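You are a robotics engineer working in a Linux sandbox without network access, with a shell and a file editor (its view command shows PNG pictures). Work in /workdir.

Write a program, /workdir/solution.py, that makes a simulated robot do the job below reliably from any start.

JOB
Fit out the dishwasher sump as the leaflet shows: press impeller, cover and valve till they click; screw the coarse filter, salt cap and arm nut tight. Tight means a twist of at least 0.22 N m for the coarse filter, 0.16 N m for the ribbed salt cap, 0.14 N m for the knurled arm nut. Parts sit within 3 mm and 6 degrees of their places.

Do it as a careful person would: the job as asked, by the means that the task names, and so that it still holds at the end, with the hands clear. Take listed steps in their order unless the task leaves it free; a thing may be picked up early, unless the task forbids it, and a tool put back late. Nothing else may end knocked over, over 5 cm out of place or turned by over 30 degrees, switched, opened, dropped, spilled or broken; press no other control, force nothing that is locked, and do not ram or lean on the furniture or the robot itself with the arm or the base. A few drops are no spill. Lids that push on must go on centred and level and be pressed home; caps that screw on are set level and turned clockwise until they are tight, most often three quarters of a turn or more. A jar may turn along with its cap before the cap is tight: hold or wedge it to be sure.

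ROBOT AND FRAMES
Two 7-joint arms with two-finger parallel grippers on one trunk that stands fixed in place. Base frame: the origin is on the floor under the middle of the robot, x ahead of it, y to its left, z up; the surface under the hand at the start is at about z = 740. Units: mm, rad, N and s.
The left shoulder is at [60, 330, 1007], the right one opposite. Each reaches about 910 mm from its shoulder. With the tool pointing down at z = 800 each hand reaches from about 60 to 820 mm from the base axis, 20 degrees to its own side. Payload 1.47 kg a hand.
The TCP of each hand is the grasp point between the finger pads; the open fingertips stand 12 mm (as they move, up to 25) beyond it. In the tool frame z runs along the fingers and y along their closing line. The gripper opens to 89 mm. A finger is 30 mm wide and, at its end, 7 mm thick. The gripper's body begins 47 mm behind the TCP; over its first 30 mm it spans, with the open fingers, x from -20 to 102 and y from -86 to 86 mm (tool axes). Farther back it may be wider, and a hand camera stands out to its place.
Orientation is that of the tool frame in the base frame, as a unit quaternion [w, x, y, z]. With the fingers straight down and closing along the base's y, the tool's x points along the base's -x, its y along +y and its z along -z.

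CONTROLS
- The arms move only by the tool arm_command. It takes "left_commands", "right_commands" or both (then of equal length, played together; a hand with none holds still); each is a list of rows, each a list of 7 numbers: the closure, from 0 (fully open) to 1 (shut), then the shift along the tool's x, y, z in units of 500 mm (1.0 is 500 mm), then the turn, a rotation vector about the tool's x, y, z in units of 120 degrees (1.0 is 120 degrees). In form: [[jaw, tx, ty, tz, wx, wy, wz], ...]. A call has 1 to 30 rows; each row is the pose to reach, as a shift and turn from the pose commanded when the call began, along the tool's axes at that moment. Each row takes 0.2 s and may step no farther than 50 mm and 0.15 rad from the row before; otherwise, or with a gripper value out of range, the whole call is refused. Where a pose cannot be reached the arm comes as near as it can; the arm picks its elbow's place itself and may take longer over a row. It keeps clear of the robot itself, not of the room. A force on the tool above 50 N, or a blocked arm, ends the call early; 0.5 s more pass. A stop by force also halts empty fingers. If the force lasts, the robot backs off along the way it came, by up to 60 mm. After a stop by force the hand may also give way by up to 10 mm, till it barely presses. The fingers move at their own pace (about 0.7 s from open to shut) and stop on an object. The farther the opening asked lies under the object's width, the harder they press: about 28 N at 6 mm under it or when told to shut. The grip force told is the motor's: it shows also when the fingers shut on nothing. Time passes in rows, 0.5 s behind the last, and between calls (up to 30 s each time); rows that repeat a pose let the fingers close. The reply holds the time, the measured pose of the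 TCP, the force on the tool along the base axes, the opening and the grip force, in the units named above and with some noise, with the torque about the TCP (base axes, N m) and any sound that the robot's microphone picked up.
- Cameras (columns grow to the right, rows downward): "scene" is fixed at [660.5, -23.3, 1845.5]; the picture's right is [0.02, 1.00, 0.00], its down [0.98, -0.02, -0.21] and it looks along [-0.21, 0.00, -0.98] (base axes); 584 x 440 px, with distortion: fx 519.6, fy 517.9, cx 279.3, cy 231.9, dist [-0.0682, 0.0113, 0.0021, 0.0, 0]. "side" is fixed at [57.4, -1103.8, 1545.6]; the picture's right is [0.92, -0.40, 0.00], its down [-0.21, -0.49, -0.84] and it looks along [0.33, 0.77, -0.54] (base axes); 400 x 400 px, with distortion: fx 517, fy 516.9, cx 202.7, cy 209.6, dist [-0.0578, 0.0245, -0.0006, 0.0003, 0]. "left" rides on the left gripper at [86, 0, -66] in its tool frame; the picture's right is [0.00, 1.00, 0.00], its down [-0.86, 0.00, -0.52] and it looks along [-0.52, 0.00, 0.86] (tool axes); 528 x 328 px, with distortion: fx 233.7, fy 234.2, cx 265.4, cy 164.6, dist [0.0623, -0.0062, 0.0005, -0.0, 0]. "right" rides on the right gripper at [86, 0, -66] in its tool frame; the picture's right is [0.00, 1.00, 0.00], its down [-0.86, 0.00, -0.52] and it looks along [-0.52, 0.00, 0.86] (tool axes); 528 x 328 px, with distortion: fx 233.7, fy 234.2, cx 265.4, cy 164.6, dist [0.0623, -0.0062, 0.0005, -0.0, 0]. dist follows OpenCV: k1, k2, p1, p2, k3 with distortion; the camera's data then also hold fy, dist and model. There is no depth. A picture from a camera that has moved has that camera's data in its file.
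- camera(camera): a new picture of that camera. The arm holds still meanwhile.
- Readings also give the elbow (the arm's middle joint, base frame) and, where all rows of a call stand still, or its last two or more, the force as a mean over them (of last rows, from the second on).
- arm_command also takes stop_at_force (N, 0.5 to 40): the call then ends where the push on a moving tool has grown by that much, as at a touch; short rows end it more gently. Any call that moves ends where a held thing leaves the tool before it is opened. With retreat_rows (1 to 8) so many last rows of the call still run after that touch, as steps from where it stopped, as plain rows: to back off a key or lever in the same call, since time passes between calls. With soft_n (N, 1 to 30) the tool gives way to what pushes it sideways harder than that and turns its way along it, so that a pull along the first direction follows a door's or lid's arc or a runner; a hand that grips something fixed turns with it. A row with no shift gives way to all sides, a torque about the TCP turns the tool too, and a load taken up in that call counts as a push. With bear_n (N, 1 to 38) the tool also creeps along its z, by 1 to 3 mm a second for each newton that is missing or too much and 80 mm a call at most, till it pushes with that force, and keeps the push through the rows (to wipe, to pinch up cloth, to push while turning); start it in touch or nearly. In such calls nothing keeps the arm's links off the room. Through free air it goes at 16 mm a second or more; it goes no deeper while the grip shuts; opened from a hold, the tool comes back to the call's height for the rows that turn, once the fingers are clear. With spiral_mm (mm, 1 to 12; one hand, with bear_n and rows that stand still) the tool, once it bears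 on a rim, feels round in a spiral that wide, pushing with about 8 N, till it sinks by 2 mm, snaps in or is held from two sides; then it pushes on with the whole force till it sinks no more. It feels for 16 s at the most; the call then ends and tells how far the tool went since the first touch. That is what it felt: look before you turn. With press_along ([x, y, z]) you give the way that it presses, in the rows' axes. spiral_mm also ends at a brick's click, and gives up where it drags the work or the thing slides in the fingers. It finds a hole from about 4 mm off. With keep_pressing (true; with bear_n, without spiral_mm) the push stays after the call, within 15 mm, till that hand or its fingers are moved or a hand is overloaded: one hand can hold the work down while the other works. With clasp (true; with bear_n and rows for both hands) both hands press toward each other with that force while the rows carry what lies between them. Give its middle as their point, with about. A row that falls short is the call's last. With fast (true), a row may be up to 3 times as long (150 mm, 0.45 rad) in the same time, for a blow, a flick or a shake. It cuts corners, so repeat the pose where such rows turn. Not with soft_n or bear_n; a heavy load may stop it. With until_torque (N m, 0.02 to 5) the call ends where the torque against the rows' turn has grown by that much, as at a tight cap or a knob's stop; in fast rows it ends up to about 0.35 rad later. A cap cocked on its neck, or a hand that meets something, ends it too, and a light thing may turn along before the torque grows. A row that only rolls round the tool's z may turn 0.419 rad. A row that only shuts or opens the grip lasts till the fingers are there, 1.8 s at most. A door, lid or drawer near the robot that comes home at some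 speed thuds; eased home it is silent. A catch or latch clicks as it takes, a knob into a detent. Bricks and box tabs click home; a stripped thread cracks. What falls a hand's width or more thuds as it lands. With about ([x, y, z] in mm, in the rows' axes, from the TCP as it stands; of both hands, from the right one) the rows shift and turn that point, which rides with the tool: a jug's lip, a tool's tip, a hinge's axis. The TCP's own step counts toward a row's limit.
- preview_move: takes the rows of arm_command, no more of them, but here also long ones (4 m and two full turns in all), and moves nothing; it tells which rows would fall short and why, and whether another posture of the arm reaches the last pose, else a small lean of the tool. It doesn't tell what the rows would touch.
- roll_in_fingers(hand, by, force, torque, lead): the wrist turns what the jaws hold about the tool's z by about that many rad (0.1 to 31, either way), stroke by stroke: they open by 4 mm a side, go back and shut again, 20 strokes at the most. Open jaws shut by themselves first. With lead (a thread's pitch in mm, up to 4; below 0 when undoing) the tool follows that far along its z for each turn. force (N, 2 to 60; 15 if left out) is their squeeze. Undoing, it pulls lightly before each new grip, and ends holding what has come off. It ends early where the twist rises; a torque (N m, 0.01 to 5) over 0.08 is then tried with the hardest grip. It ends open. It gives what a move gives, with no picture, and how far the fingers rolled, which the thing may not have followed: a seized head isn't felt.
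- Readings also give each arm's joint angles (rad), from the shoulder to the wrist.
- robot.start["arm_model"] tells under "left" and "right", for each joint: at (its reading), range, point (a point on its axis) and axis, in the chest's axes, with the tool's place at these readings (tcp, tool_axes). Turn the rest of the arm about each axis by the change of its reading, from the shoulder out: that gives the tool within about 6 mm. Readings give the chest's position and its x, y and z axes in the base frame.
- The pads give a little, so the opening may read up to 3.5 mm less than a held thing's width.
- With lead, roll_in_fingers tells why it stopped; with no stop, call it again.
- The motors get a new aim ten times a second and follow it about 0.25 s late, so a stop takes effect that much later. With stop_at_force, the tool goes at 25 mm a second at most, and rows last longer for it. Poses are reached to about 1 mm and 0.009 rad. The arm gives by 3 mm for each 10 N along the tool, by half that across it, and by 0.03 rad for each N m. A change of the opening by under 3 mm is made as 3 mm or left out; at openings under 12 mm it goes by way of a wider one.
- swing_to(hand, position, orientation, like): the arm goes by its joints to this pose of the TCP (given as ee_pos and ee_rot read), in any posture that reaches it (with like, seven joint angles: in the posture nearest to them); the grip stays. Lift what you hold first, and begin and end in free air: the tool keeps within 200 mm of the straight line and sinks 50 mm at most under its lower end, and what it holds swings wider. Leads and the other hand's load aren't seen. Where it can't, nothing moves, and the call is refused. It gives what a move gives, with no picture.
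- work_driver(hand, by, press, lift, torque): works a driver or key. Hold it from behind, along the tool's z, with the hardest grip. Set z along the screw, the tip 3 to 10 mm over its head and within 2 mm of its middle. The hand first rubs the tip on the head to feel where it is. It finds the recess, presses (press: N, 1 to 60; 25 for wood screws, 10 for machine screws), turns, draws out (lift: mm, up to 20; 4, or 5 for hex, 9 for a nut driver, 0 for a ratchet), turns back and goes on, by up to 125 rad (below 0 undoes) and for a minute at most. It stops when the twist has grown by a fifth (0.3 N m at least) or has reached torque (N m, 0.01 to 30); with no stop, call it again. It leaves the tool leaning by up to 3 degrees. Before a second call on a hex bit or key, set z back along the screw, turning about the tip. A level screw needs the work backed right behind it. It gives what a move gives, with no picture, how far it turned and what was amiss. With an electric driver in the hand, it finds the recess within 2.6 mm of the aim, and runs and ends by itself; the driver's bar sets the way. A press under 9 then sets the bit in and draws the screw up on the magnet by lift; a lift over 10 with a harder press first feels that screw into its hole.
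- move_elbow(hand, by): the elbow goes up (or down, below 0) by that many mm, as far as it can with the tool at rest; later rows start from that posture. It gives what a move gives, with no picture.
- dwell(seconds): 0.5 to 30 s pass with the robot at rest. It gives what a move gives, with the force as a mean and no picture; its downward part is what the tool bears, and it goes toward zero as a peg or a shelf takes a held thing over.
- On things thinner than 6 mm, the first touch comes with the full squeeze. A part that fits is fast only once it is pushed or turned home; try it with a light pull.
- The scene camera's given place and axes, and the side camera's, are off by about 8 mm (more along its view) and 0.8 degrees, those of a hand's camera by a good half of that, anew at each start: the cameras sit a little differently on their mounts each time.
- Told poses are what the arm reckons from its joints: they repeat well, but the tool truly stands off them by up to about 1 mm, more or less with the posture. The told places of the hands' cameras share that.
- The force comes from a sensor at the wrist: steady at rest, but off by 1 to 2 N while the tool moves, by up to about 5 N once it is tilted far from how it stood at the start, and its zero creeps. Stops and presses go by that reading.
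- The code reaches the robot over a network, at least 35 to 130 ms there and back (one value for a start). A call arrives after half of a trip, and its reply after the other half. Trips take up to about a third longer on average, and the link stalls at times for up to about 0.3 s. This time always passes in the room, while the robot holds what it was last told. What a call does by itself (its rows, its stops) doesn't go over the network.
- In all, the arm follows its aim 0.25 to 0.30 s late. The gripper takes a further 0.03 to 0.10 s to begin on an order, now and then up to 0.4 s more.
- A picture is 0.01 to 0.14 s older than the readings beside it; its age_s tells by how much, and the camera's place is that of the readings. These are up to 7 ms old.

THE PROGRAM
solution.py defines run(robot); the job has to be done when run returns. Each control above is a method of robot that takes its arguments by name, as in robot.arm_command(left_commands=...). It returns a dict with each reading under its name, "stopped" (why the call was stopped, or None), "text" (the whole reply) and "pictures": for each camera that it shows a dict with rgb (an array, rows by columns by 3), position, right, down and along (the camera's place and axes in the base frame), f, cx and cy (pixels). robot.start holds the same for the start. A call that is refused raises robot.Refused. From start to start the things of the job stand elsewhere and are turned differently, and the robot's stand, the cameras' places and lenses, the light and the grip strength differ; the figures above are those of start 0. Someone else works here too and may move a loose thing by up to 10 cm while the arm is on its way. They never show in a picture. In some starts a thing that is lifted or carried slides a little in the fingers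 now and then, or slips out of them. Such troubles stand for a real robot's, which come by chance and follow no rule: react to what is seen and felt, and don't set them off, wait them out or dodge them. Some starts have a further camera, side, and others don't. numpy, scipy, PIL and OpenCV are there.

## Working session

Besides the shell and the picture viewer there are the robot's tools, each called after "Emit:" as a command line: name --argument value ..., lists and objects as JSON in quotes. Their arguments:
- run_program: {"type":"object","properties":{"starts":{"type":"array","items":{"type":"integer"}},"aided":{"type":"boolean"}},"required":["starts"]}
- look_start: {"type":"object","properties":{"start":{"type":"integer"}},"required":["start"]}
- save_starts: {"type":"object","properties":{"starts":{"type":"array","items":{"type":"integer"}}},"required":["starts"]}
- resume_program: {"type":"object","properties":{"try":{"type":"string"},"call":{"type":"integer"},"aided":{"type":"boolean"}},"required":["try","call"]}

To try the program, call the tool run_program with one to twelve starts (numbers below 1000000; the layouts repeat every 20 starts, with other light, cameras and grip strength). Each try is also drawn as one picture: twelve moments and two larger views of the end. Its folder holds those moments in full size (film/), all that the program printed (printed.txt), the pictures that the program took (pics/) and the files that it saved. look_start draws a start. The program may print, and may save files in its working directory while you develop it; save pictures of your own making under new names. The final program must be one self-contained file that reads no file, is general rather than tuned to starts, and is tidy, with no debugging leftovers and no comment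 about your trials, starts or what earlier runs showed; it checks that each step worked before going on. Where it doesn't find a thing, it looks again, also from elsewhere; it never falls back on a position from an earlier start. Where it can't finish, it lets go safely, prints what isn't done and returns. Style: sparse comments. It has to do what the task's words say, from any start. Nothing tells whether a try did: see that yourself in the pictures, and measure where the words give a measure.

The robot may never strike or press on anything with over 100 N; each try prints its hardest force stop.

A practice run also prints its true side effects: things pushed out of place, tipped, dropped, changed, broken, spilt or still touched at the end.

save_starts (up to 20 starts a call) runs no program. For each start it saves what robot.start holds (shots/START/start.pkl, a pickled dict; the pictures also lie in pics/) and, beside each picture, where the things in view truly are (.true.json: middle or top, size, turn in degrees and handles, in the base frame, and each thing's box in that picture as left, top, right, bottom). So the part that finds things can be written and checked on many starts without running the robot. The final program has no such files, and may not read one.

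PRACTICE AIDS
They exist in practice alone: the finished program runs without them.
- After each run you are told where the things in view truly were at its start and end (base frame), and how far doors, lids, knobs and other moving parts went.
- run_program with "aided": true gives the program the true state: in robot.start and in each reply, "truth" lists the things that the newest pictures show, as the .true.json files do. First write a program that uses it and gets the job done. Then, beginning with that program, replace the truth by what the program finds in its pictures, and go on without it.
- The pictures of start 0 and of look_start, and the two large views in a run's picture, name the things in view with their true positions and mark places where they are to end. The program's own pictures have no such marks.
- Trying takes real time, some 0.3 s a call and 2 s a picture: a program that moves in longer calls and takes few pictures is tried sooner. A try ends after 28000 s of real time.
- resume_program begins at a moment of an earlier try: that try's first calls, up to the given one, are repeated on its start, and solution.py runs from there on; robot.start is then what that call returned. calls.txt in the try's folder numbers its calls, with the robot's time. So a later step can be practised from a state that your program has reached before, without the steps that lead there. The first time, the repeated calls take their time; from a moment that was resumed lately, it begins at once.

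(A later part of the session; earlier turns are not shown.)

View /tmp/m.png

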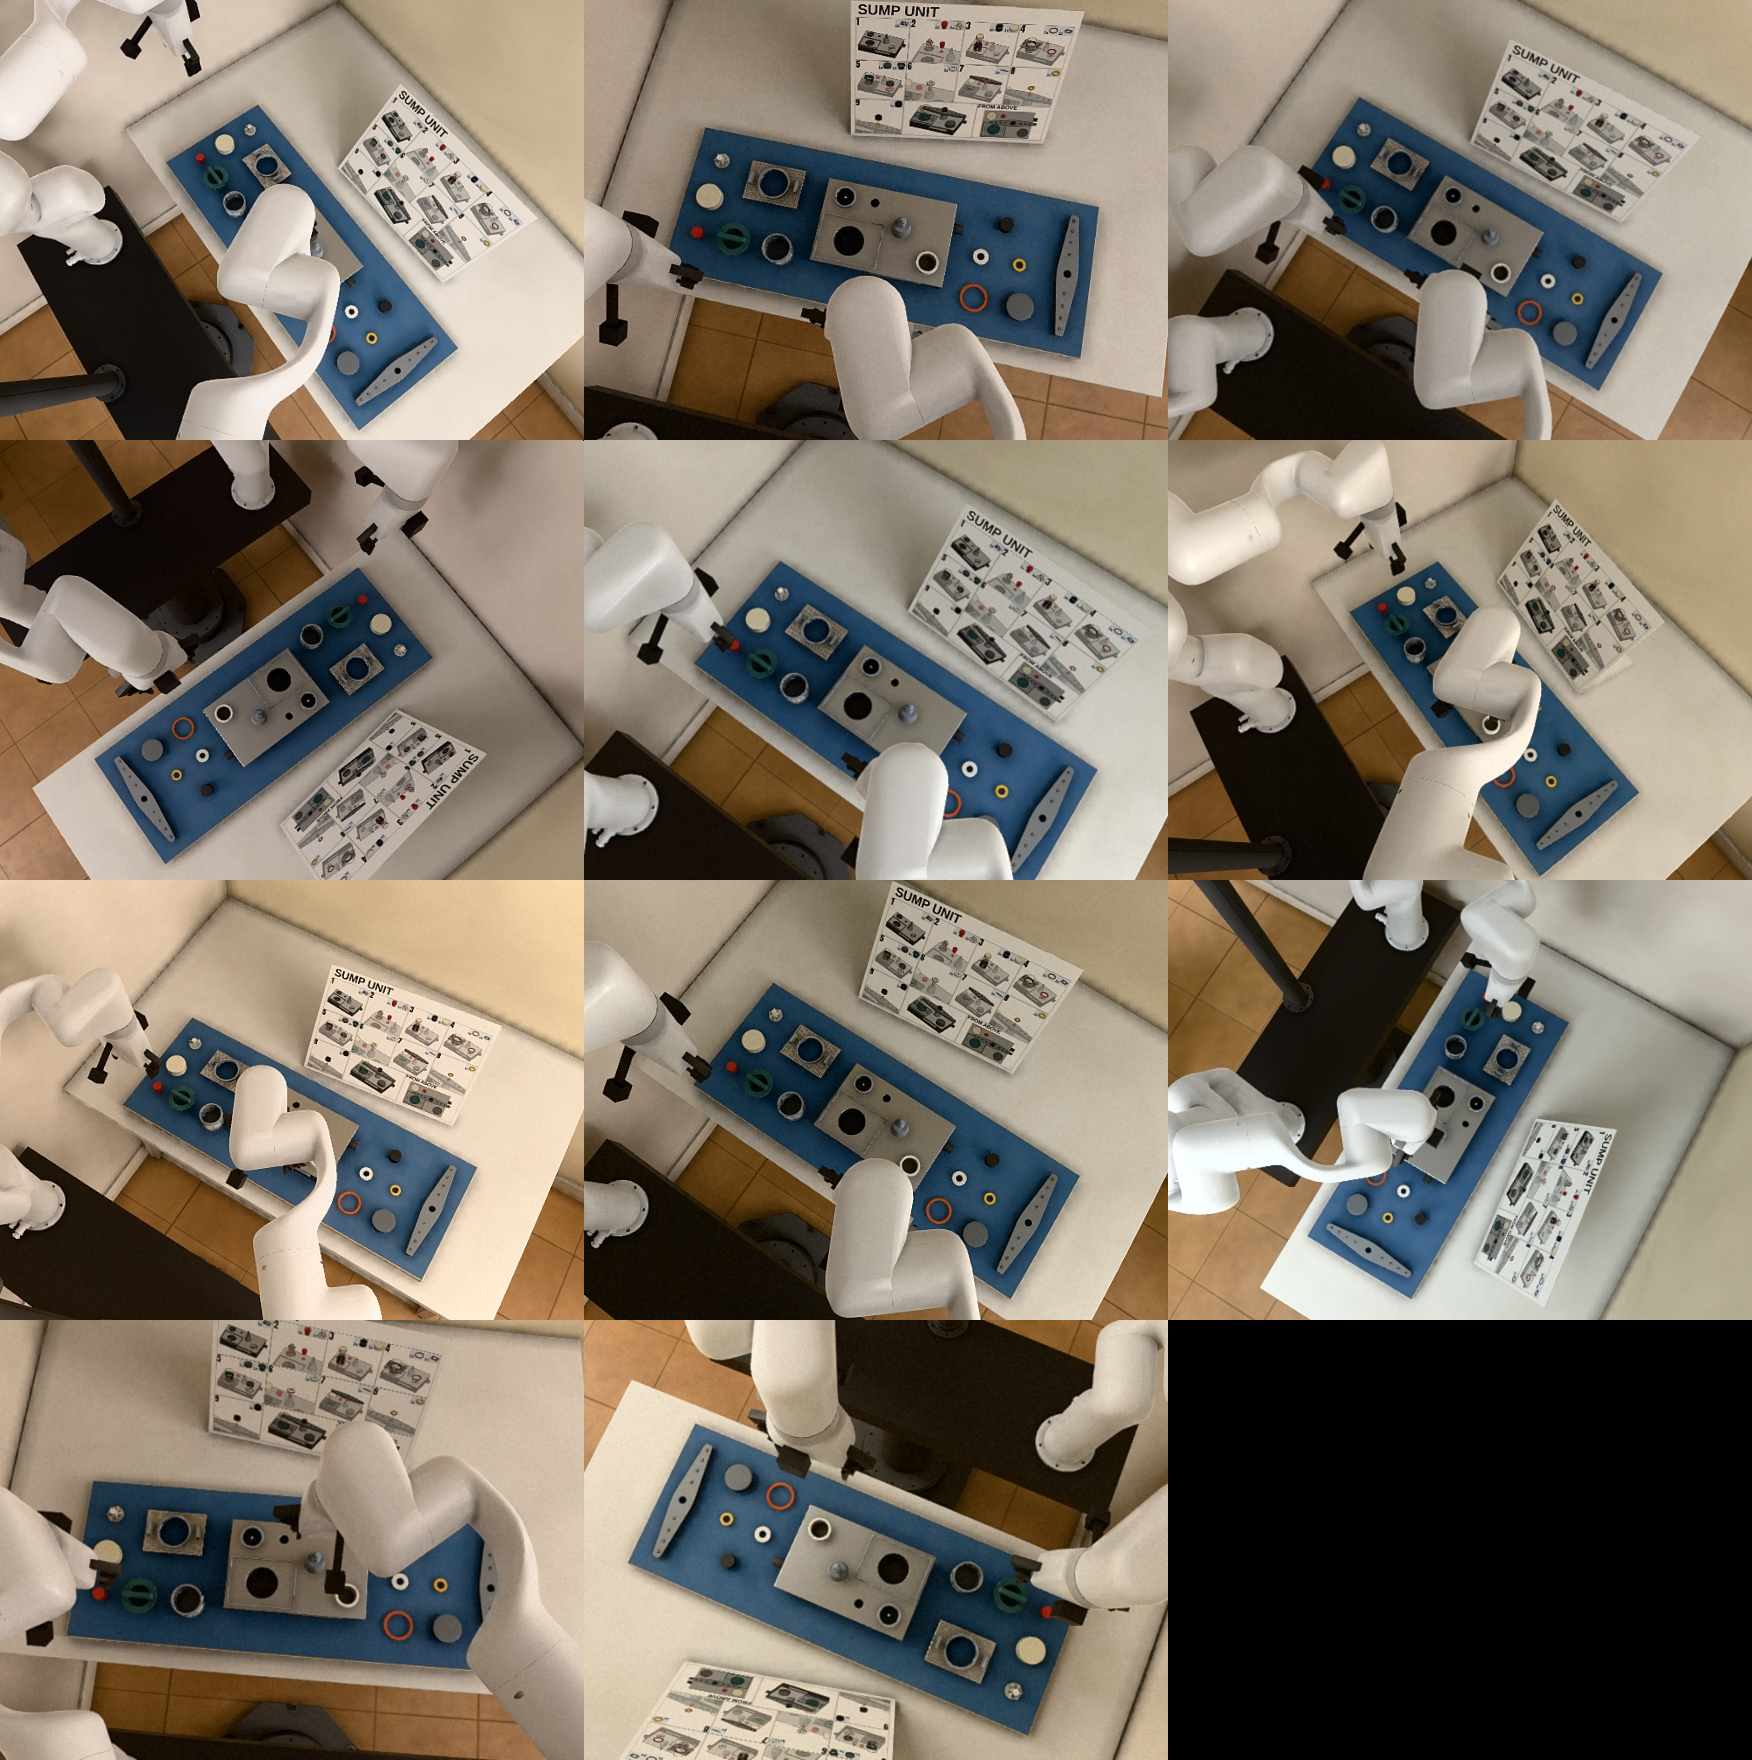

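```bash
mkdir -p /workdir/dev && cd /workdir/dev && cat > base0.py <<'EOF'
import numpy as np, cv2, pickle
from scipy.spatial.transform import Rotation as Rot
DOWN = np.diag([-1.0, 1.0, -1.0])
def rz(a): return Rot.from_euler('z', a).as_matrix()
def ry(a): return Rot.from_euler('y', a).as_matrix()
def rx(a): return Rot.from_euler('x', a).as_matrix()
def qmat(q): return Rot.from_quat([q[1], q[2], q[3], q[0]]).as_matrix()
class Arm:
    def __init__(s, robot, side):
        s.r, s.side = robot, side
        s.last = robot.start
        s.jaw = 0.0
        s.sync()
    def g(s, k): return s.last[s.side + '_' + k]
    @property
    def pos(s): return np.array(s.g('ee_pos'), float)
    @property
    def rot(s): return qmat(s.g('ee_rot'))
    def sync(s): s.p, s.R = s.pos, s.rot
    def row(s, p, R, jaw):
        return [float(jaw)] + list(s.R.T @ (p - s.p) / 500) + list(Rot.from_matrix(s.R.T @ R).as_rotvec() / np.radians(120))
    def send(s, rows, **kw):
        s.last = s.r.arm_command(**{s.side + '_commands': [[float(v) for v in r] for r in rows]}, **kw)
        return s.last
    def move(s, p=None, R=None, jaw=None, step=45, hold=0, **kw):
        p = s.p if p is None else np.array(p, float)
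        R = s.R if R is None else R
        if jaw is not None: s.jaw = jaw
        while True:
            rv = Rot.from_matrix(s.R.T @ R).as_rotvec()
            n = max(1, int(np.ceil(max(np.linalg.norm(p - s.p) / step, np.linalg.norm(rv) / 0.14))))
            m = min(n, 28 - hold, max(1, int(2.0 / max(np.linalg.norm(rv) / n, 1e-6))))
            poses = [(s.p + (p - s.p) * k / n, s.R @ Rot.from_rotvec(rv * k / n).as_matrix()) for k in range(1, m + 1)]
            poses += [poses[-1]] * hold
            out = s.send([s.row(a, b, s.jaw) for a, b in poses], **kw)
            if out['stopped']:
                print('STOP', out['stopped']); s.sync(); return out
            s.p, s.R = poses[-1]
            if m == n: return out
    def shot(s, name=None):
        out = s.r.camera(camera=s.side)
        pic = out['pictures'][s.side]
        if name:
            pic = dict(pic); pic['ee_pos'] = s.pos; pic['ee_rot'] = s.rot
            pickle.dump(pic, open(name + '.pkl', 'wb'))
        return pic
CAM = np.array([86, 0, -66.0])
EOF
cat > e1.py <<'EOF'
def run(robot):
    R, L = Arm(robot, 'right'), Arm(robot, 'left')
    out = L.move([400, 350, 1060]); print(out['text']); print(out.keys(), out['pictures'].keys())
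    tilt = ry(-np.radians(28)) @ DOWN
    along = tilt @ np.array([-0.517, 0, 0.856])
    print(along)
    def look(pt, d, name):
        cam = np.array(pt) - along * d
        out = R.move(cam - tilt @ CAM, tilt)
        print(name, R.p, R.pos, out['stopped'])
        R.shot(name)
    look([817, -27, 885], 330, 'all')
    for i, (x, z) in enumerate([(815, 935), (785, 870), (755, 800)]):
        for j, y in enumerate([115, 20, -75, -170][::(1 if i % 2 == 0 else -1)]):
            look([x, y, z], 165, 'leaf_%d_%d' % (i, y))
    print(R.last['text'])
    print(robot.camera(camera='scene')['text'])
EOF
cat base0.py e1.py > ../solution.py
```

```text
(no output)
```

Emit:
run_program --starts '[0]' --aided true

```text
start 0: the program ran to its end; ended at 26 s after 28 calls; force stops 0; side effects: none; picture: runs/003_start0/film.png
truly, at the start (base frame, mm): micro filter middle [463.0, 135.0, 785.0], turned -90.0 degrees; flat filter middle [598.0, 180.0, 781.0], turned -90.0 degrees; seal ring middle [453.0, -265.0, 764.0], turned -90.0 degrees; bearing ring middle [538.0, -265.0, 765.0], turned -90.0 degrees; short spray arm middle [538.0, -440.0, 769.0], turned 0.0 degrees; thrust washer middle [538.0, -345.0, 764.0], turned -90.0 degrees; pump impeller middle [628.0, 305.0, 774.0], turned -90.0 degrees; pump cover middle [543.0, 305.0, 773.0], turned -90.0 degrees; check valve middle [463.0, 305.0, 776.0], turned -90.0 degrees; coarse filter middle [463.0, 225.0, 790.0], turned -90.0 degrees; ribbed salt cap middle [453.0, -355.0, 771.0], turned -90.0 degrees; knurled arm nut middle [613.0, -305.0, 771.0], turned -90.0 degrees; sump housing middle [538.0, -76.0, 823.0], turned -90.0 degrees; sump kit board middle [538.0, -65.0, 755.0],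 turned -90.0 degrees; sump leaflet middle [817.0, -27.0, 873.0], turned -92.0 degrees
truly, at the end (base frame, mm): micro filter middle [463.0, 135.0, 785.0], turned -90.0 degrees; flat filter middle [598.0, 180.0, 781.0], turned -90.0 degrees; seal ring middle [453.0, -265.0, 764.0], turned -90.0 degrees; bearing ring middle [538.0, -265.0, 765.0], turned -90.0 degrees; short spray arm middle [538.0, -440.0, 769.0], turned 0.0 degrees; thrust washer middle [538.0, -345.0, 764.0], turned -90.0 degrees; pump impeller middle [628.0, 305.0, 774.0], turned -90.0 degrees; pump cover middle [543.0, 305.0, 773.0], turned -90.0 degrees; check valve middle [463.0, 305.0, 776.0], turned -90.0 degrees; coarse filter middle [463.0, 225.0, 790.0], turned -90.0 degrees; ribbed salt cap middle [453.0, -355.0, 771.0], turned -90.0 degrees; knurled arm nut middle [613.0, -305.0, 771.0], turned -90.0 degrees; sump housing middle [538.0, -76.0, 823.0], turned -90.0 degrees; sump leaflet middle [817.0, -27.0, 873.0], turned -92.0 degrees; sump kit board middle [538.0, -65.0, 755.0], turned -90.0 degrees
ed', 'text', 'time', 'left_ee_pos', 'left_ee_rot', 'left_wrist_force', 'left_torque', 'left_grip_width', 'left_finger_force', 'left_joint angles', 'left_elbow', 'right_ee_pos', 'right_ee_rot', 'right_wrist_force', 'right_torque', 'right_grip_width', 'right_finger_force', 'right_joint angles', 'right_elbow', "left joints allow a turn about the tool's z of", 'the left forearm leant on something, up to 76 N', 'chest position', 'chest axes', 'hardest press of base, trunk or arm so far', 'stops so far', 'stopped in row 3 (left hand)', 'truth', 'pictures']) dict_keys([])
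[ 0.85835156  0.         -0.51308634]
all [ 640.66260026  -27.         1036.41850597] [ 640.6  -27.2 1037.6] None
leaf_0_115 [ 780.29060819  115.         1001.75925962] [ 736.2   71.3 1011.5] None
leaf_0_20 [ 780.29060819   20.         1001.75925962] [ 737.1  -23.8 1010.8] None
leaf_0_-75 [ 780.29060819  -75.         1001.75925962] [ 736.3 -117.1 1011. ] None
leaf_0_-170 [ 780.29060819 -170.         1001.75925962] [ 736.4 -212.6 1011.4] None
leaf_1_-170 [ 750.29060819 -170.          936.75925962] [ 706.8 -213.5  945.6] None
leaf_1_-75 [750.29060819 -75.         936.75925962] [ 707.2 -120.1  946.3] None
leaf_1_20 [750.29060819  20.         936.75925962] [706.8 -24.8 946.9] None
leaf_1_115 [750.29060819 115.         936.75925962] [706.5  70.5 946.4] None
leaf_2_115 [720.29060819 115.         866.75925962] [676.8  71.1 876. ] None
leaf_2_20 [720.29060819  20.         866.75925962] [676.7 -22.4 876.2] None
leaf_2_-75 [720.29060819 -75.         866.75925962] [ 677.3 -118.4  876.3] None
leaf_2_-170 [ 720.29060819 -170.          866.75925962] [ 676.7 -211.9  876.1] None
time: 25.9
left_ee_pos: [402.5, 285.9, 1050.0]
left_ee_rot: [-0.003, 0.005, 1.0, 0.007]
left_wrist_force: [-0.2, -0.2, -0.1]
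left_torque: [0.03, -0.03, 0.0]
left_grip_width: 88.9
left_finger_force: 0.1
left_joint angles: [0.763, -0.524, -0.489, 2.225, -0.251, 1.403, -2.775]
left_elbow: [0.3, 420.9, 1283.9]
right_ee_pos: [676.7, -211.9, 876.1]
right_ee_rot: [0.243, -0.001, 0.97, 0.0]
right_wrist_force: [0.4, -0.2, 0.1]
right_torque: [0.01, 0.01, 0.02]
right_grip_width: 88.9
right_finger_force: 0.0
right_joint angles: [0.391, 0.389, -0.202, 2.016, -0.106, 0.267, -2.824]
right_elbow: [210.9, -279.1, 1259.1]
right joints allow a turn about the tool's z of: [6.283, -0.873]
chest position: [0.0, -0.1, 1007.1]
chest axes: [[1.0, 0.0, 0.0], [0.0, 1.0, 0.0], [0.0, 0.0, 1.0]]
hardest press of base, trunk or arm so far: 75 N
stops so far: 1
taken
```

```bash
cd /workdir/runs/003_start0; ls . pics film; head -c 3500 printed.txt; cat calls.txt | head -20
```

```text
.:
all.pkl
calls.txt
film
film.png
leaf_0_-170.pkl
leaf_0_-75.pkl
leaf_0_115.pkl
leaf_0_20.pkl
leaf_1_-170.pkl
leaf_1_-75.pkl
leaf_1_115.pkl
leaf_1_20.pkl
leaf_2_-170.pkl
leaf_2_-75.pkl
leaf_2_115.pkl
leaf_2_20.pkl
pics
printed.txt
solution.py

film:
00_0s.png
01_6s.png
02_6s.png
03_12s.png
04_12s.png
05_17s.png
06_17s.png
07_22s.png
08_22s.png
09_26s.png
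10_26s.png
11_26s.png

pics:
000_left.json
000_left.png
000_right.json
000_right.png
000_scene.json
000_scene.png
000_side.json
000_side.png
003_right.json
003_right.png
006_right.json
006_right.png
008_right.json
008_right.png
010_right.json
010_right.png
013_right.json
013_right.png
015_right.json
015_right.png
017_right.json
017_right.png
019_right.json
019_right.png
022_right.json
022_right.png
024_right.json
024_right.png
027_right.json
027_right.png
029_right.json
029_right.png
031_right.json
031_right.png
032_scene.json
032_scene.png
STOP stopped in row 3 (left hand): the arm was blocked (forearm on something outside); the commanded pose is now the measured one
time: 2.3
left_ee_pos: [402.5, 285.9, 1049.9]
left_ee_rot: [-0.003, 0.005, 1.0, 0.007]
left_wrist_force: [-0.4, -0.1, -0.1]
left_torque: [0.01, -0.07, -0.01]
left_grip_width: 88.9
left_finger_force: 0.0
left_joint angles: [0.763, -0.524, -0.489, 2.225, -0.251, 1.403, -2.777]
left_elbow: [0.3, 420.9, 1283.9]
right_ee_pos: [447.4, -118.7, 1044.8]
right_ee_rot: [0.0, 0.0, 1.0, 0.0]
right_wrist_force: [0.1, 0.0, 0.1]
right_torque: [0.0, 0.01, -0.01]
right_grip_width: 88.9
right_finger_force: 0.0
right_joint angles: [0.723, -0.133, -0.209, 1.958, -0.028, 1.312, -2.62]
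right_elbow: [76.9, -329.8, 1304.0]
left joints allow a turn about the tool's z of: [1.396, -6.283]
the left forearm leant on something, up to 76 N
chest position: [0.0, -0.1, 1007.1]
chest axes: [[1.0, 0.0, 0.0], [0.0, 1.0, 0.0], [0.0, 0.0, 1.0]]
hardest press of base, trunk or arm so far: 75 N
stops so far: 1
stopped in row 3 (left hand): the arm was blocked (forearm on something outside); the commanded pose is now the measured one
dict_keys(['stopped', 'text', 'time', 'left_ee_pos', 'left_ee_rot', 'left_wrist_force', 'left_torque', 'left_grip_width', 'left_finger_force', 'left_joint angles', 'left_elbow', 'right_ee_pos', 'right_ee_rot', 'right_wrist_force', 'right_torque', 'right_grip_width', 'right_finger_force', 'right_joint angles', 'right_elbow', "left joints allow a turn about the tool's z of", 'the left forearm leant on something, up to 76 N', 'chest position', 'chest axes', 'hardest press of base, trunk or arm so far', 'stops so far', 'stopped in row 3 (left hand)', 'truth', 'pictures']) dict_keys([])
[ 0.85835156  0.         -0.51308634]
all [ 640.66260026  -27.         1036.41850597] [ 640.6  -27.2 1037.6] None
leaf_0_115 [ 780.29060819  115.         1001.75925962] [ 736.2   71.3 1011.5] None
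leaf_0_20 [ 780.29060819   20.         1001.75925962] [ 737.1  -23.8 1010.8] None
leaf_0_-75 [ 780.29060819  -75.         1001.75925962] [ 736.3 -117.1 1011. ] None
leaf_0_-170 [ 780.29060819 -170.         1001.75925962] [ 736.4 -212.6 1011.4] None
leaf_1_-170 [ 750.29060819 -170.          936.75925962] [ 706.8 -213.5  945.6] None
leaf_1_-75 [750.29060819 -75.         936.75925962] [ 707.2 -120.1  946.3] None
leaf_1_20 [750.29060819  20.         936.75925962] [706.8 -24.8 946.9] None
leaf_1_115 [750.29060819 115.         936.75925962] [706.5  70.5 946.4] None
leaf_2_115 [720.29060819 115.         866.75925962] [676.8  71.1 876. ] None
leaf_2_20 [720.29060819  20.         866.75925962] [676.7 -22.4 876.2] None
leaf_2_-75 [720.29060819 -75.         866.75925962] [ 677.3 -118.4  876.3] None
leaf_2_-170 [ 720.29060819 -170.          866.75925962] [ 676.7 -211.9  876.1] None
time: 25.9
left_ee_pos: [402.5, 285.9, 1050.0]
left_ee_rot: [-0.003, 0.005, 1.0, 0.007]
left_wrist_force: [-0.2, -0.2, -0.1]
left_torque: [0.03, -0.03, 0.0]
left_grip_width: 88.9
left_finger_force: 0.1
left_joint angles: [0.763, -0.524, -0.489, 2.225, -0.251, 1.403, -2.775]
left_elbow: [0.3, 420.9, 1283.9]
right_ee_pos: [676.7, -211.9, 876.1]
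right_ee_rot: [0.243, -0.001, 0.97, 0.0]
right_wrist_force: [0.4, -0.2, 0.1]
right_torque: [0.01, 0.01, 0.02]
right_grip_width: 88.9
right_finger_force: 0.0
right_joint angles: [0.391, 0.389, -0.202, 2.016, -0.106, 0.267, -2.824]
right_elbow: [210.9, -279.1, 1259.1]
right joints allow a turn about the tool's z of: [6.283, -0.873]
chest position: 1 2.3 s arm_command
2 4.6 s arm_command
3 4.7 s camera
4 6.4 s arm_command
5 6.4 s camera
6 8.4 s arm_command
7 8.5 s camera
8 10.4 s arm_command
9 10.5 s camera
10 11.8 s arm_command
11 11.8 s camera
12 13.6 s arm_command
13 13.6 s camera
14 14.8 s arm_command
15 14.8 s camera
16 16.8 s arm_command
17 16.8 s camera
18 18.1 s arm_command
19 18.1 s camera
20 19.9 s arm_command
```

View /workdir/runs/003_start0/film.png

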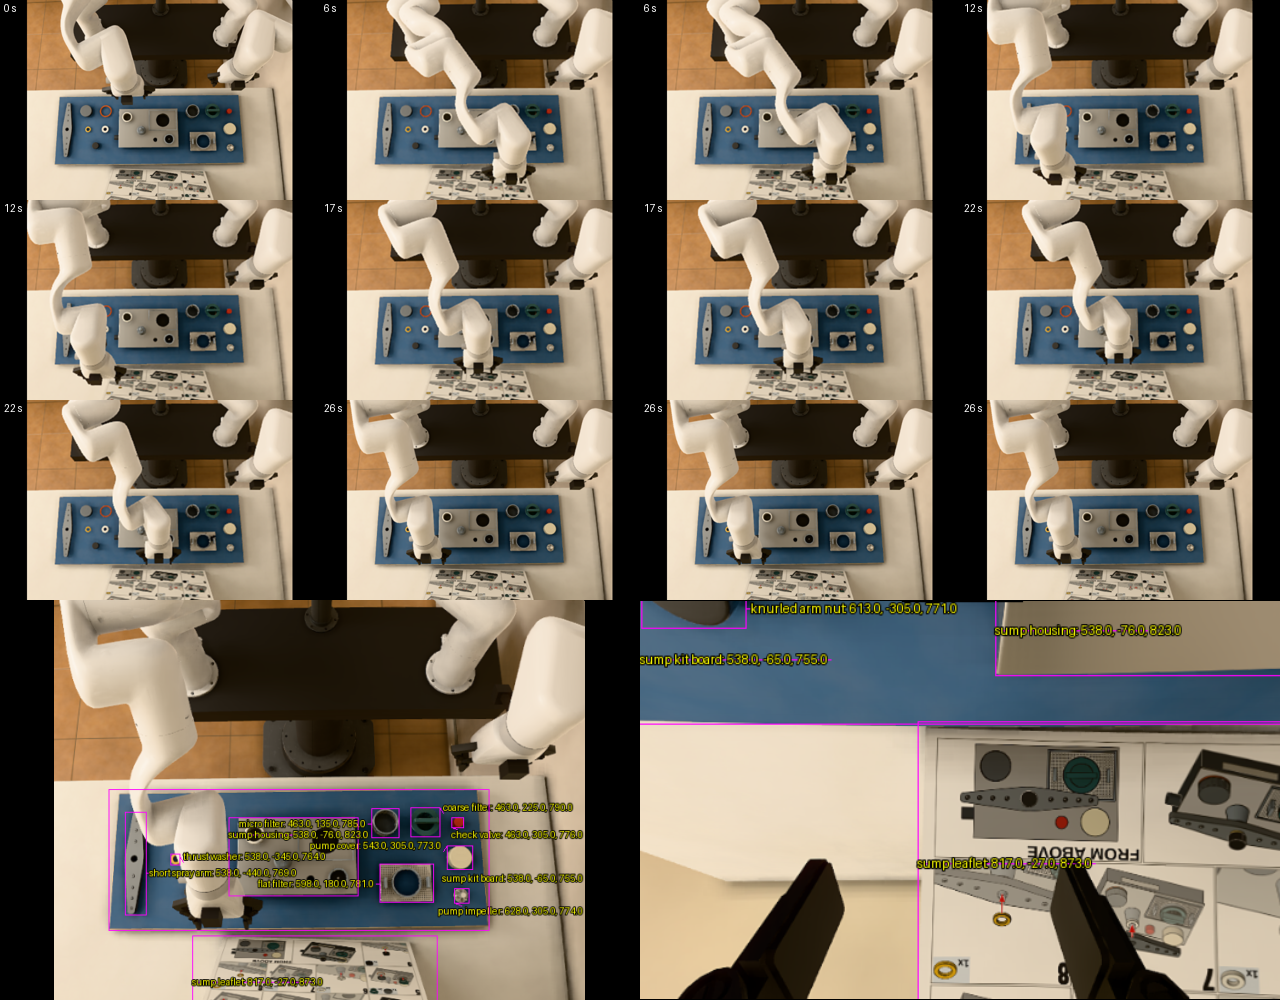

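```bash
cd /workdir/runs/003_start0; python3 -c "
import pickle,cv2,numpy as np
def L(n): return cv2.resize(pickle.load(open(n+'.pkl','rb'))['rgb'][::-1,::-1,::-1],None,fx=1.8,fy=1.8,interpolation=cv2.INTER_CUBIC)
cv2.imwrite('/tmp/a.png',np.vstack([np.hstack([L('leaf_0_115'),L('leaf_0_20')]),np.hstack([L('leaf_0_-75'),L('all')])]))
cv2.imwrite('/tmp/b.png',np.vstack([np.hstack([L('leaf_1_115'),L('leaf_1_20')]),np.hstack([L('leaf_1_-75'),L('leaf_2_-75')]),np.hstack([L('leaf_2_115'),L('leaf_2_20')])]))
"
```

```text
(no output)
```

View /tmp/a.png

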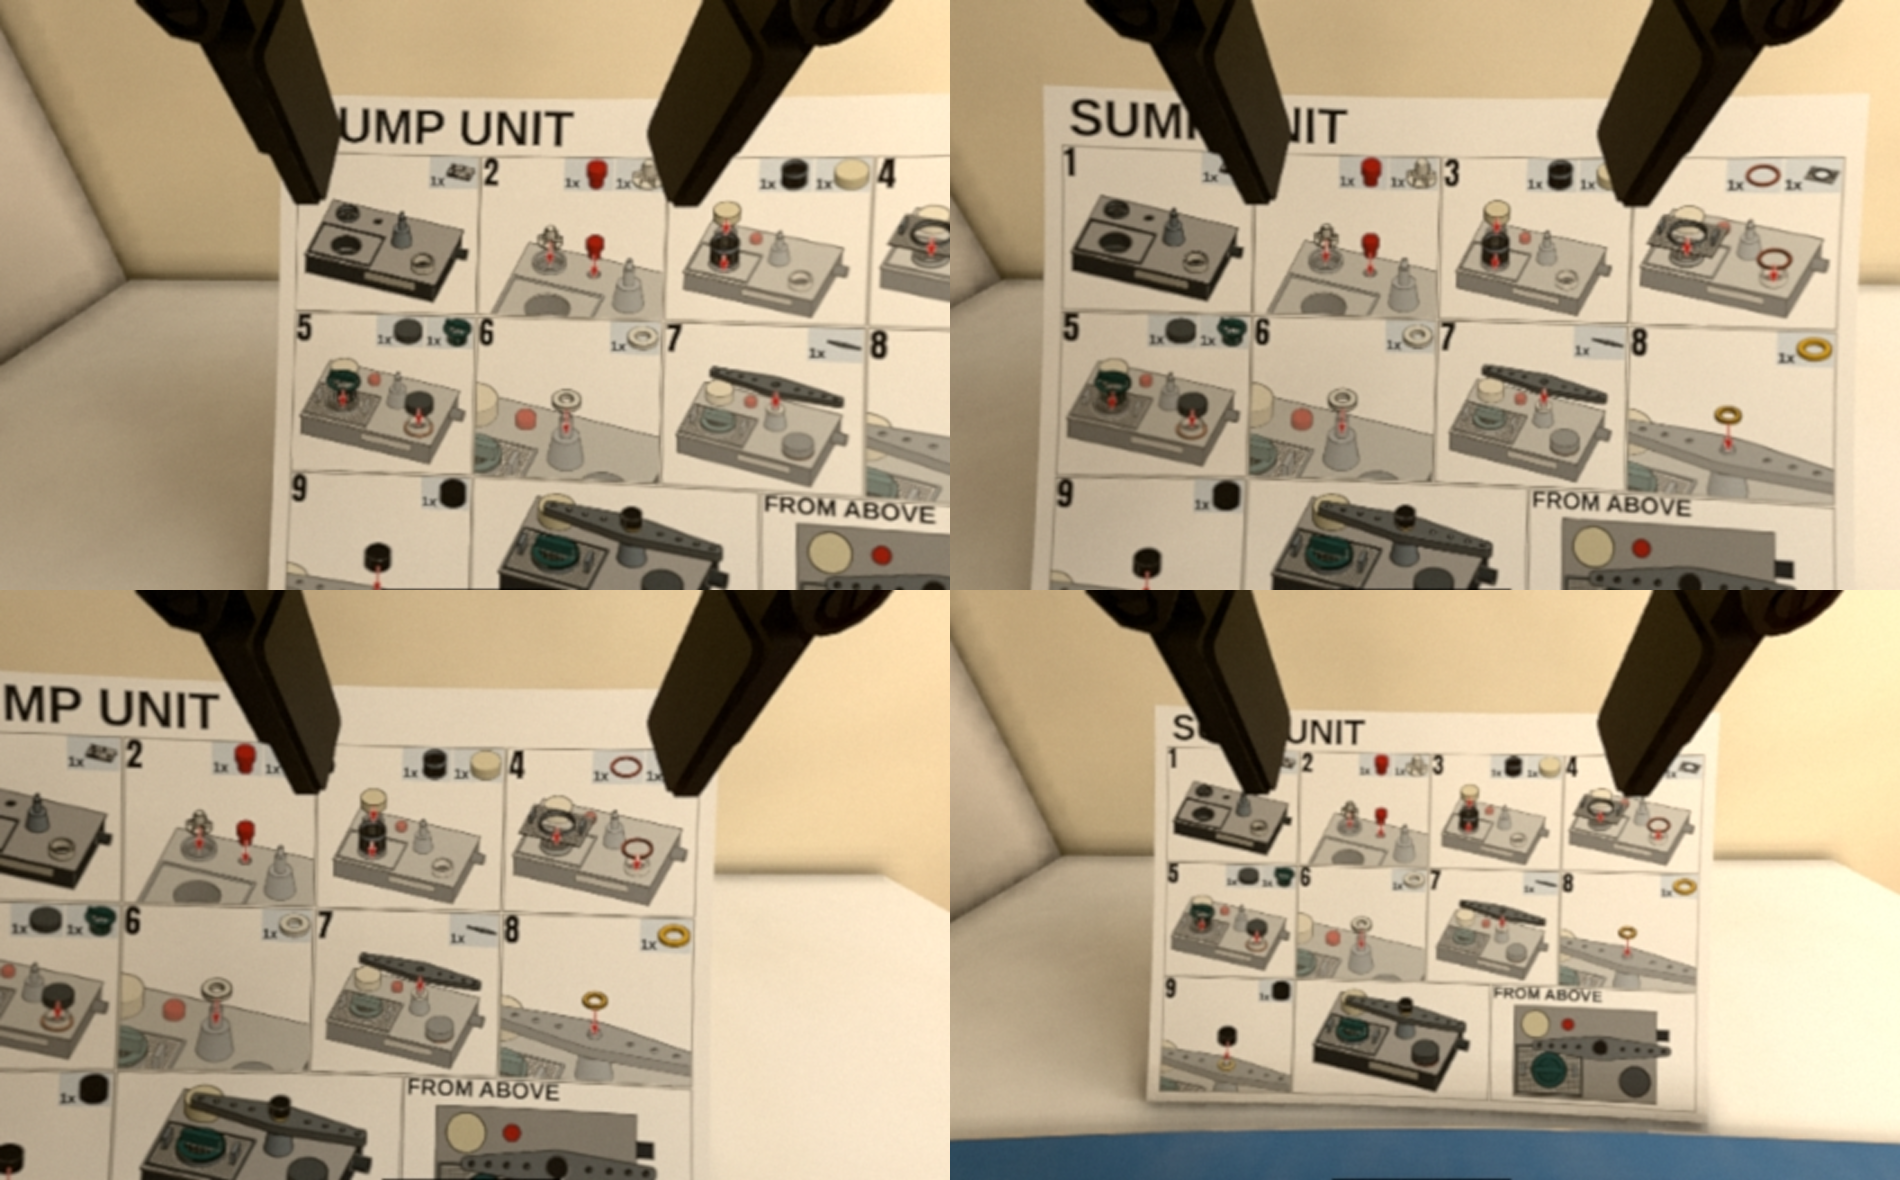

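View /tmp/b.png

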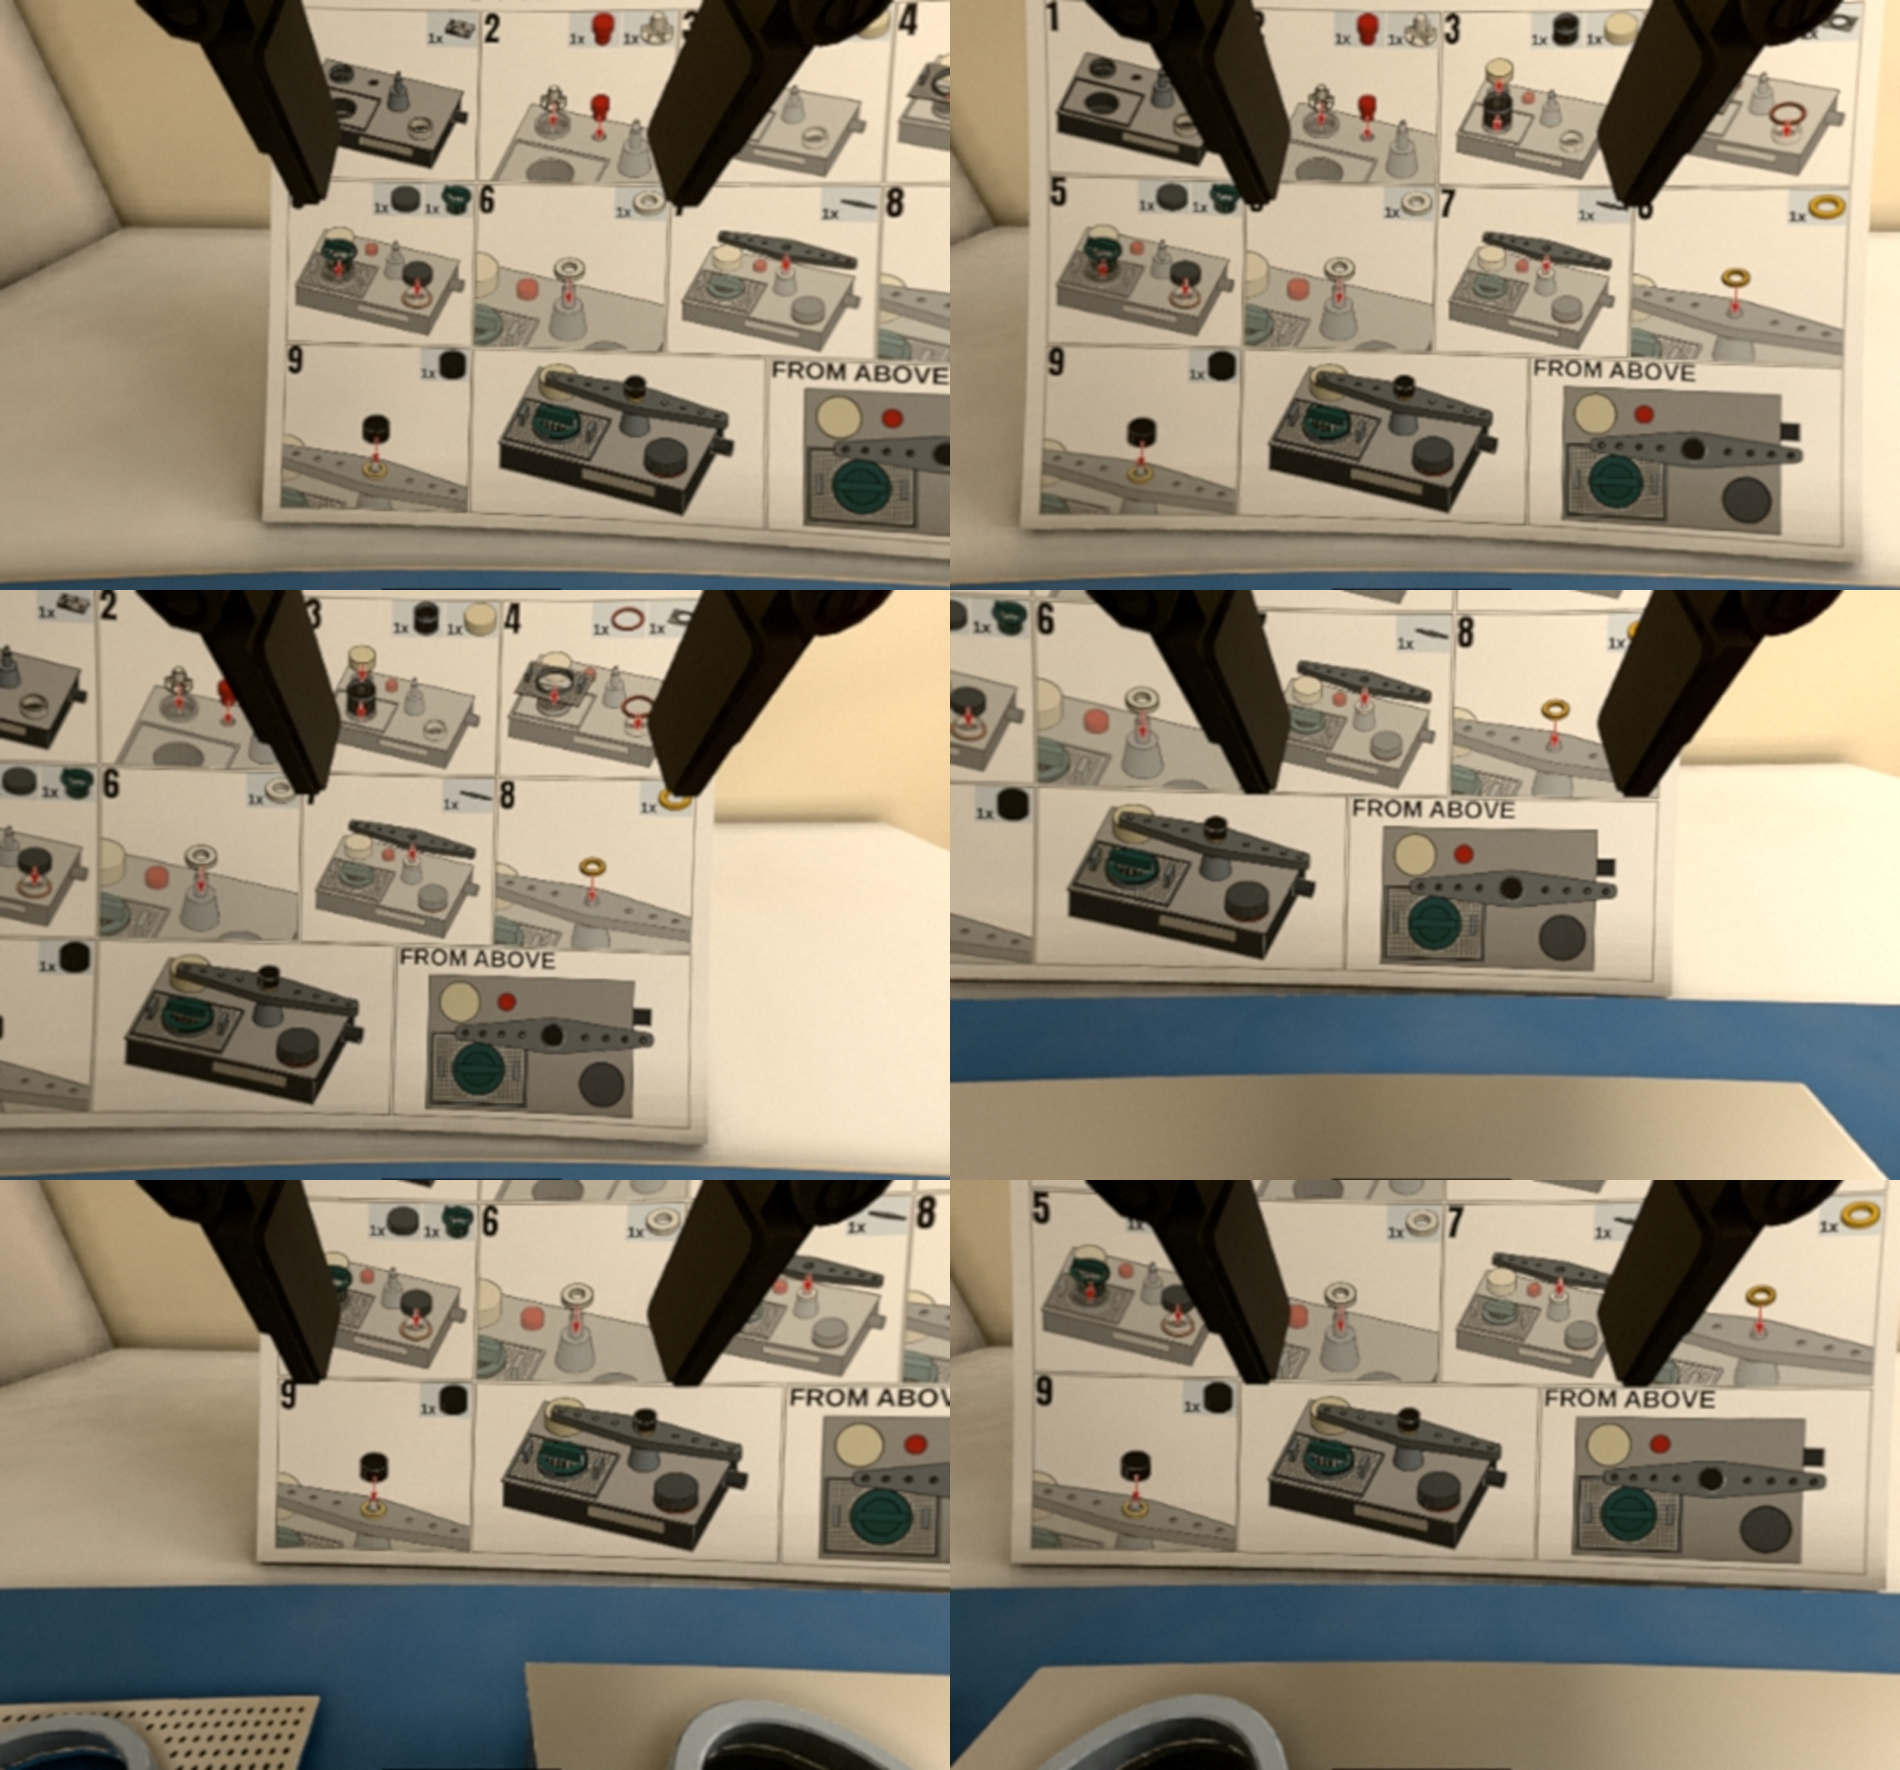

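```bash
cd /workdir/dev; cat > vis.py <<'EOF'
import numpy as np, cv2, pickle, json, glob
def project(pic, P):
    P=np.asarray(P,float); d=P-pic['position']
    z=d@pic['along']; x=d@pic['right']/z; y=d@pic['down']/z
    k1,k2,p1,p2,k3=pic['dist']; r2=x*x+y*y
    g=1+k1*r2+k2*r2*r2+k3*r2**3
    xd=x*g+2*p1*x*y+p2*(r2+2*x*x); yd=y*g+p1*(r2+2*y*y)+2*p2*x*y
    u=np.stack([pic['f']*xd+pic['cx'],pic['fy']*yd+pic['cy']],-1)
    u[(z<=1)|(r2>3)]=-1000
    return u
def ortho(pic,x0,x1,y0,y1,z,s):
    xs=np.arange(x1,x0,-1/s); ys=np.arange(y1,y0,-1/s)
    X,Y=np.meshgrid(xs,ys,indexing='ij')
    u=project(pic,np.stack([X,Y,np.full_like(X,z)],-1)).astype(np.float32)
    return cv2.remap(pic['rgb'],u[...,0],u[...,1],cv2.INTER_CUBIC)
def start(i): return pickle.load(open(f'/workdir/shots/{i}/start.pkl','rb'))
def truth(i):
    th={}
    for f in glob.glob(f'/workdir/shots/{i}/pics/*.true.json'):
        for t in json.load(open(f))['things']: th[t['name']]=t
    return th
EOF
python3 -c "
from vis import *
ims=[]
for i in range(20):
    s=start(i); im=ortho(s['pictures']['scene'],200,1200,0,900,740,0.36).copy()
    for y in range(400,900,100): cv2.line(im,(int((900-y)*.36),0),(int((900-y)*.36),im.shape[0]),(255,0,0),1); cv2.putText(im,str(y),(int((900-y)*.36)-12,25),0,0.35,(0,0,255))
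    for x in range(700,1200,100): cv2.putText(im,'-'+str(x),(285,int((1200-x)*.36)+3),0,0.35,(0,0,255))
    cv2.putText(im,str(i)+' el %d'%s['left_elbow'][1],(5,350),0,0.6,(0,255,0),2); ims.append(im)
    print(i,s['left_elbow'],s['left_joint angles'],s['right_elbow'],s['right_joint angles'])
cv2.imwrite('/tmp/a.png',np.vstack([np.hstack(ims[k*5:k*5+5]) for k in range(4)])[...,::-1])
"
```

```text
0 [22.1, 416.0, 1289.0] [0.895, -0.469, -0.485, 2.206, -0.216, 1.361, -2.637] [76.0, -329.9, 1303.8] [0.723, -0.133, -0.209, 1.96, -0.028, 1.312, -2.618]
1 [14.0, 432.2, 1283.0] [0.92, -0.532, -0.508, 2.194, -0.251, 1.429, -2.632] [62.0, -324.0, 1305.0] [0.641, -0.161, 0.063, 1.936, 0.009, 1.365, -2.442]
2 [14.1, 420.9, 1286.9] [0.873, -0.499, -0.469, 2.187, -0.22, 1.41, -2.651] [42.9, -381.9, 1300.2] [0.969, -0.347, -0.305, 2.066, -0.103, 1.408, -2.443]
3 [29.0, 404.0, 1294.0] [0.885, -0.422, -0.452, 2.1, -0.182, 1.429, -2.646] [41.1, -364.9, 1302.0] [0.831, -0.304, -0.18, 2.075, -0.052, 1.365, -2.466]
4 [10.0, 371.9, 1297.0] [0.642, -0.398, -0.075, 1.965, -0.03, 1.573, -2.567] [40.9, -422.0, 1289.1] [1.133, -0.475, -0.435, 1.983, -0.195, 1.595, -2.407]
5 [-6.0, 373.0, 1293.9] [0.562, -0.445, -0.026, 2.126, -0.012, 1.461, -2.604] [77.0, -351.9, 1302.9] [1.04, -0.19, -0.52, 2.012, -0.096, 1.297, -2.585]
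6 [-13.0, 371.9, 1293.0] [0.515, -0.464, -0.005, 2.105, -0.002, 1.501, -2.628] [44.9, -381.1, 1300.0] [0.976, -0.342, -0.307, 2.061, -0.103, 1.41, -2.44]
7 [25.1, 423.0, 1288.0] [0.946, -0.482, -0.515, 2.161, -0.236, 1.414, -2.621] [62.0, -324.1, 1304.9] [0.635, -0.161, 0.066, 1.981, 0.01, 1.321, -2.445]
8 [-6.8, 407.0, 1287.1] [0.684, -0.513, -0.339, 2.171, -0.164, 1.459, -2.735] [53.0, -334.9, 1305.0] [0.672, -0.206, 0.002, 1.866, 0.0, 1.48, -2.47]
9 [89.1, 247.0, 1291.1] [-1.393, -0.365, 0.97, 1.854, 0.3, 1.503, 2.663] [54.1, -333.0, 1305.0] [0.651, -0.201, 0.026, 1.929, 0.005, 1.412, -2.464]
10 [20.9, 421.0, 1287.8] [0.922, -0.487, -0.485, 2.1, -0.222, 1.484, -2.637] [49.9, -339.1, 1304.0] [0.682, -0.222, -0.012, 1.991, -0.003, 1.372, -2.471]
11 [9.9, 436.0, 1281.1] [0.911, -0.548, -0.51, 2.225, -0.26, 1.41, -2.632] [65.1, -322.1, 1305.0] [0.649, -0.148, 0.059, 1.887, 0.009, 1.403, -2.435]
12 [59.1, 269.0, 1297.9] [-0.949, -0.304, 0.721, 2.012, 0.204, 1.365, 2.848] [74.1, -345.0, 1304.1] [0.925, -0.175, -0.408, 1.955, -0.07, 1.347, -2.602]
13 [19.1, 444.9, 1278.1] [0.939, -0.541, -0.724, 2.225, -0.356, 1.354, -2.77] [48.0, -377.9, 1300.9] [0.991, -0.326, -0.312, 2.011, -0.099, 1.443, -2.436]
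14 [71.1, 272.9, 1299.0] [-1.019, -0.262, 0.853, 2.002, 0.202, 1.319, 2.908] [119.1, -289.7, 1296.1] [0.482, 0.063, 0.154, 1.796, -0.01, 1.283, -2.503]
15 [9.0, 357.8, 1299.0] [0.424, -0.372, -0.087, 2.222, -0.033, 1.29, -2.789] [27.9, -417.1, 1289.9] [1.012, -0.475, -0.365, 2.103, -0.164, 1.487, -2.442]
16 [9.8, 423.0, 1285.0] [0.866, -0.515, -0.445, 2.053, -0.216, 1.562, -2.669] [37.0, -398.0, 1295.9] [0.993, -0.403, -0.335, 2.073, -0.129, 1.452, -2.443]
17 [38.1, 365.1, 1302.0] [0.679, -0.304, -0.264, 2.161, -0.082, 1.276, -2.69] [83.9, -440.0, 1283.0] [1.436, -0.487, -0.822, 1.997, -0.351, 1.496, -2.436]
18 [13.9, 178.1, 1258.9] [-1.056, -0.686, 0.712, 2.208, 0.428, 1.497, 2.639] [165.0, -274.2, 1280.1] [0.332, 0.239, 0.363, 1.515, -0.087, 1.403, -2.442]
19 [49.1, 532.1, 1225.2] [1.316, -0.85, -0.888, 2.187, -0.621, 1.576, -2.512] [58.0, -330.0, 1305.0] [0.656, -0.183, 0.024, 1.817, 0.003, 1.506, -2.461]
```

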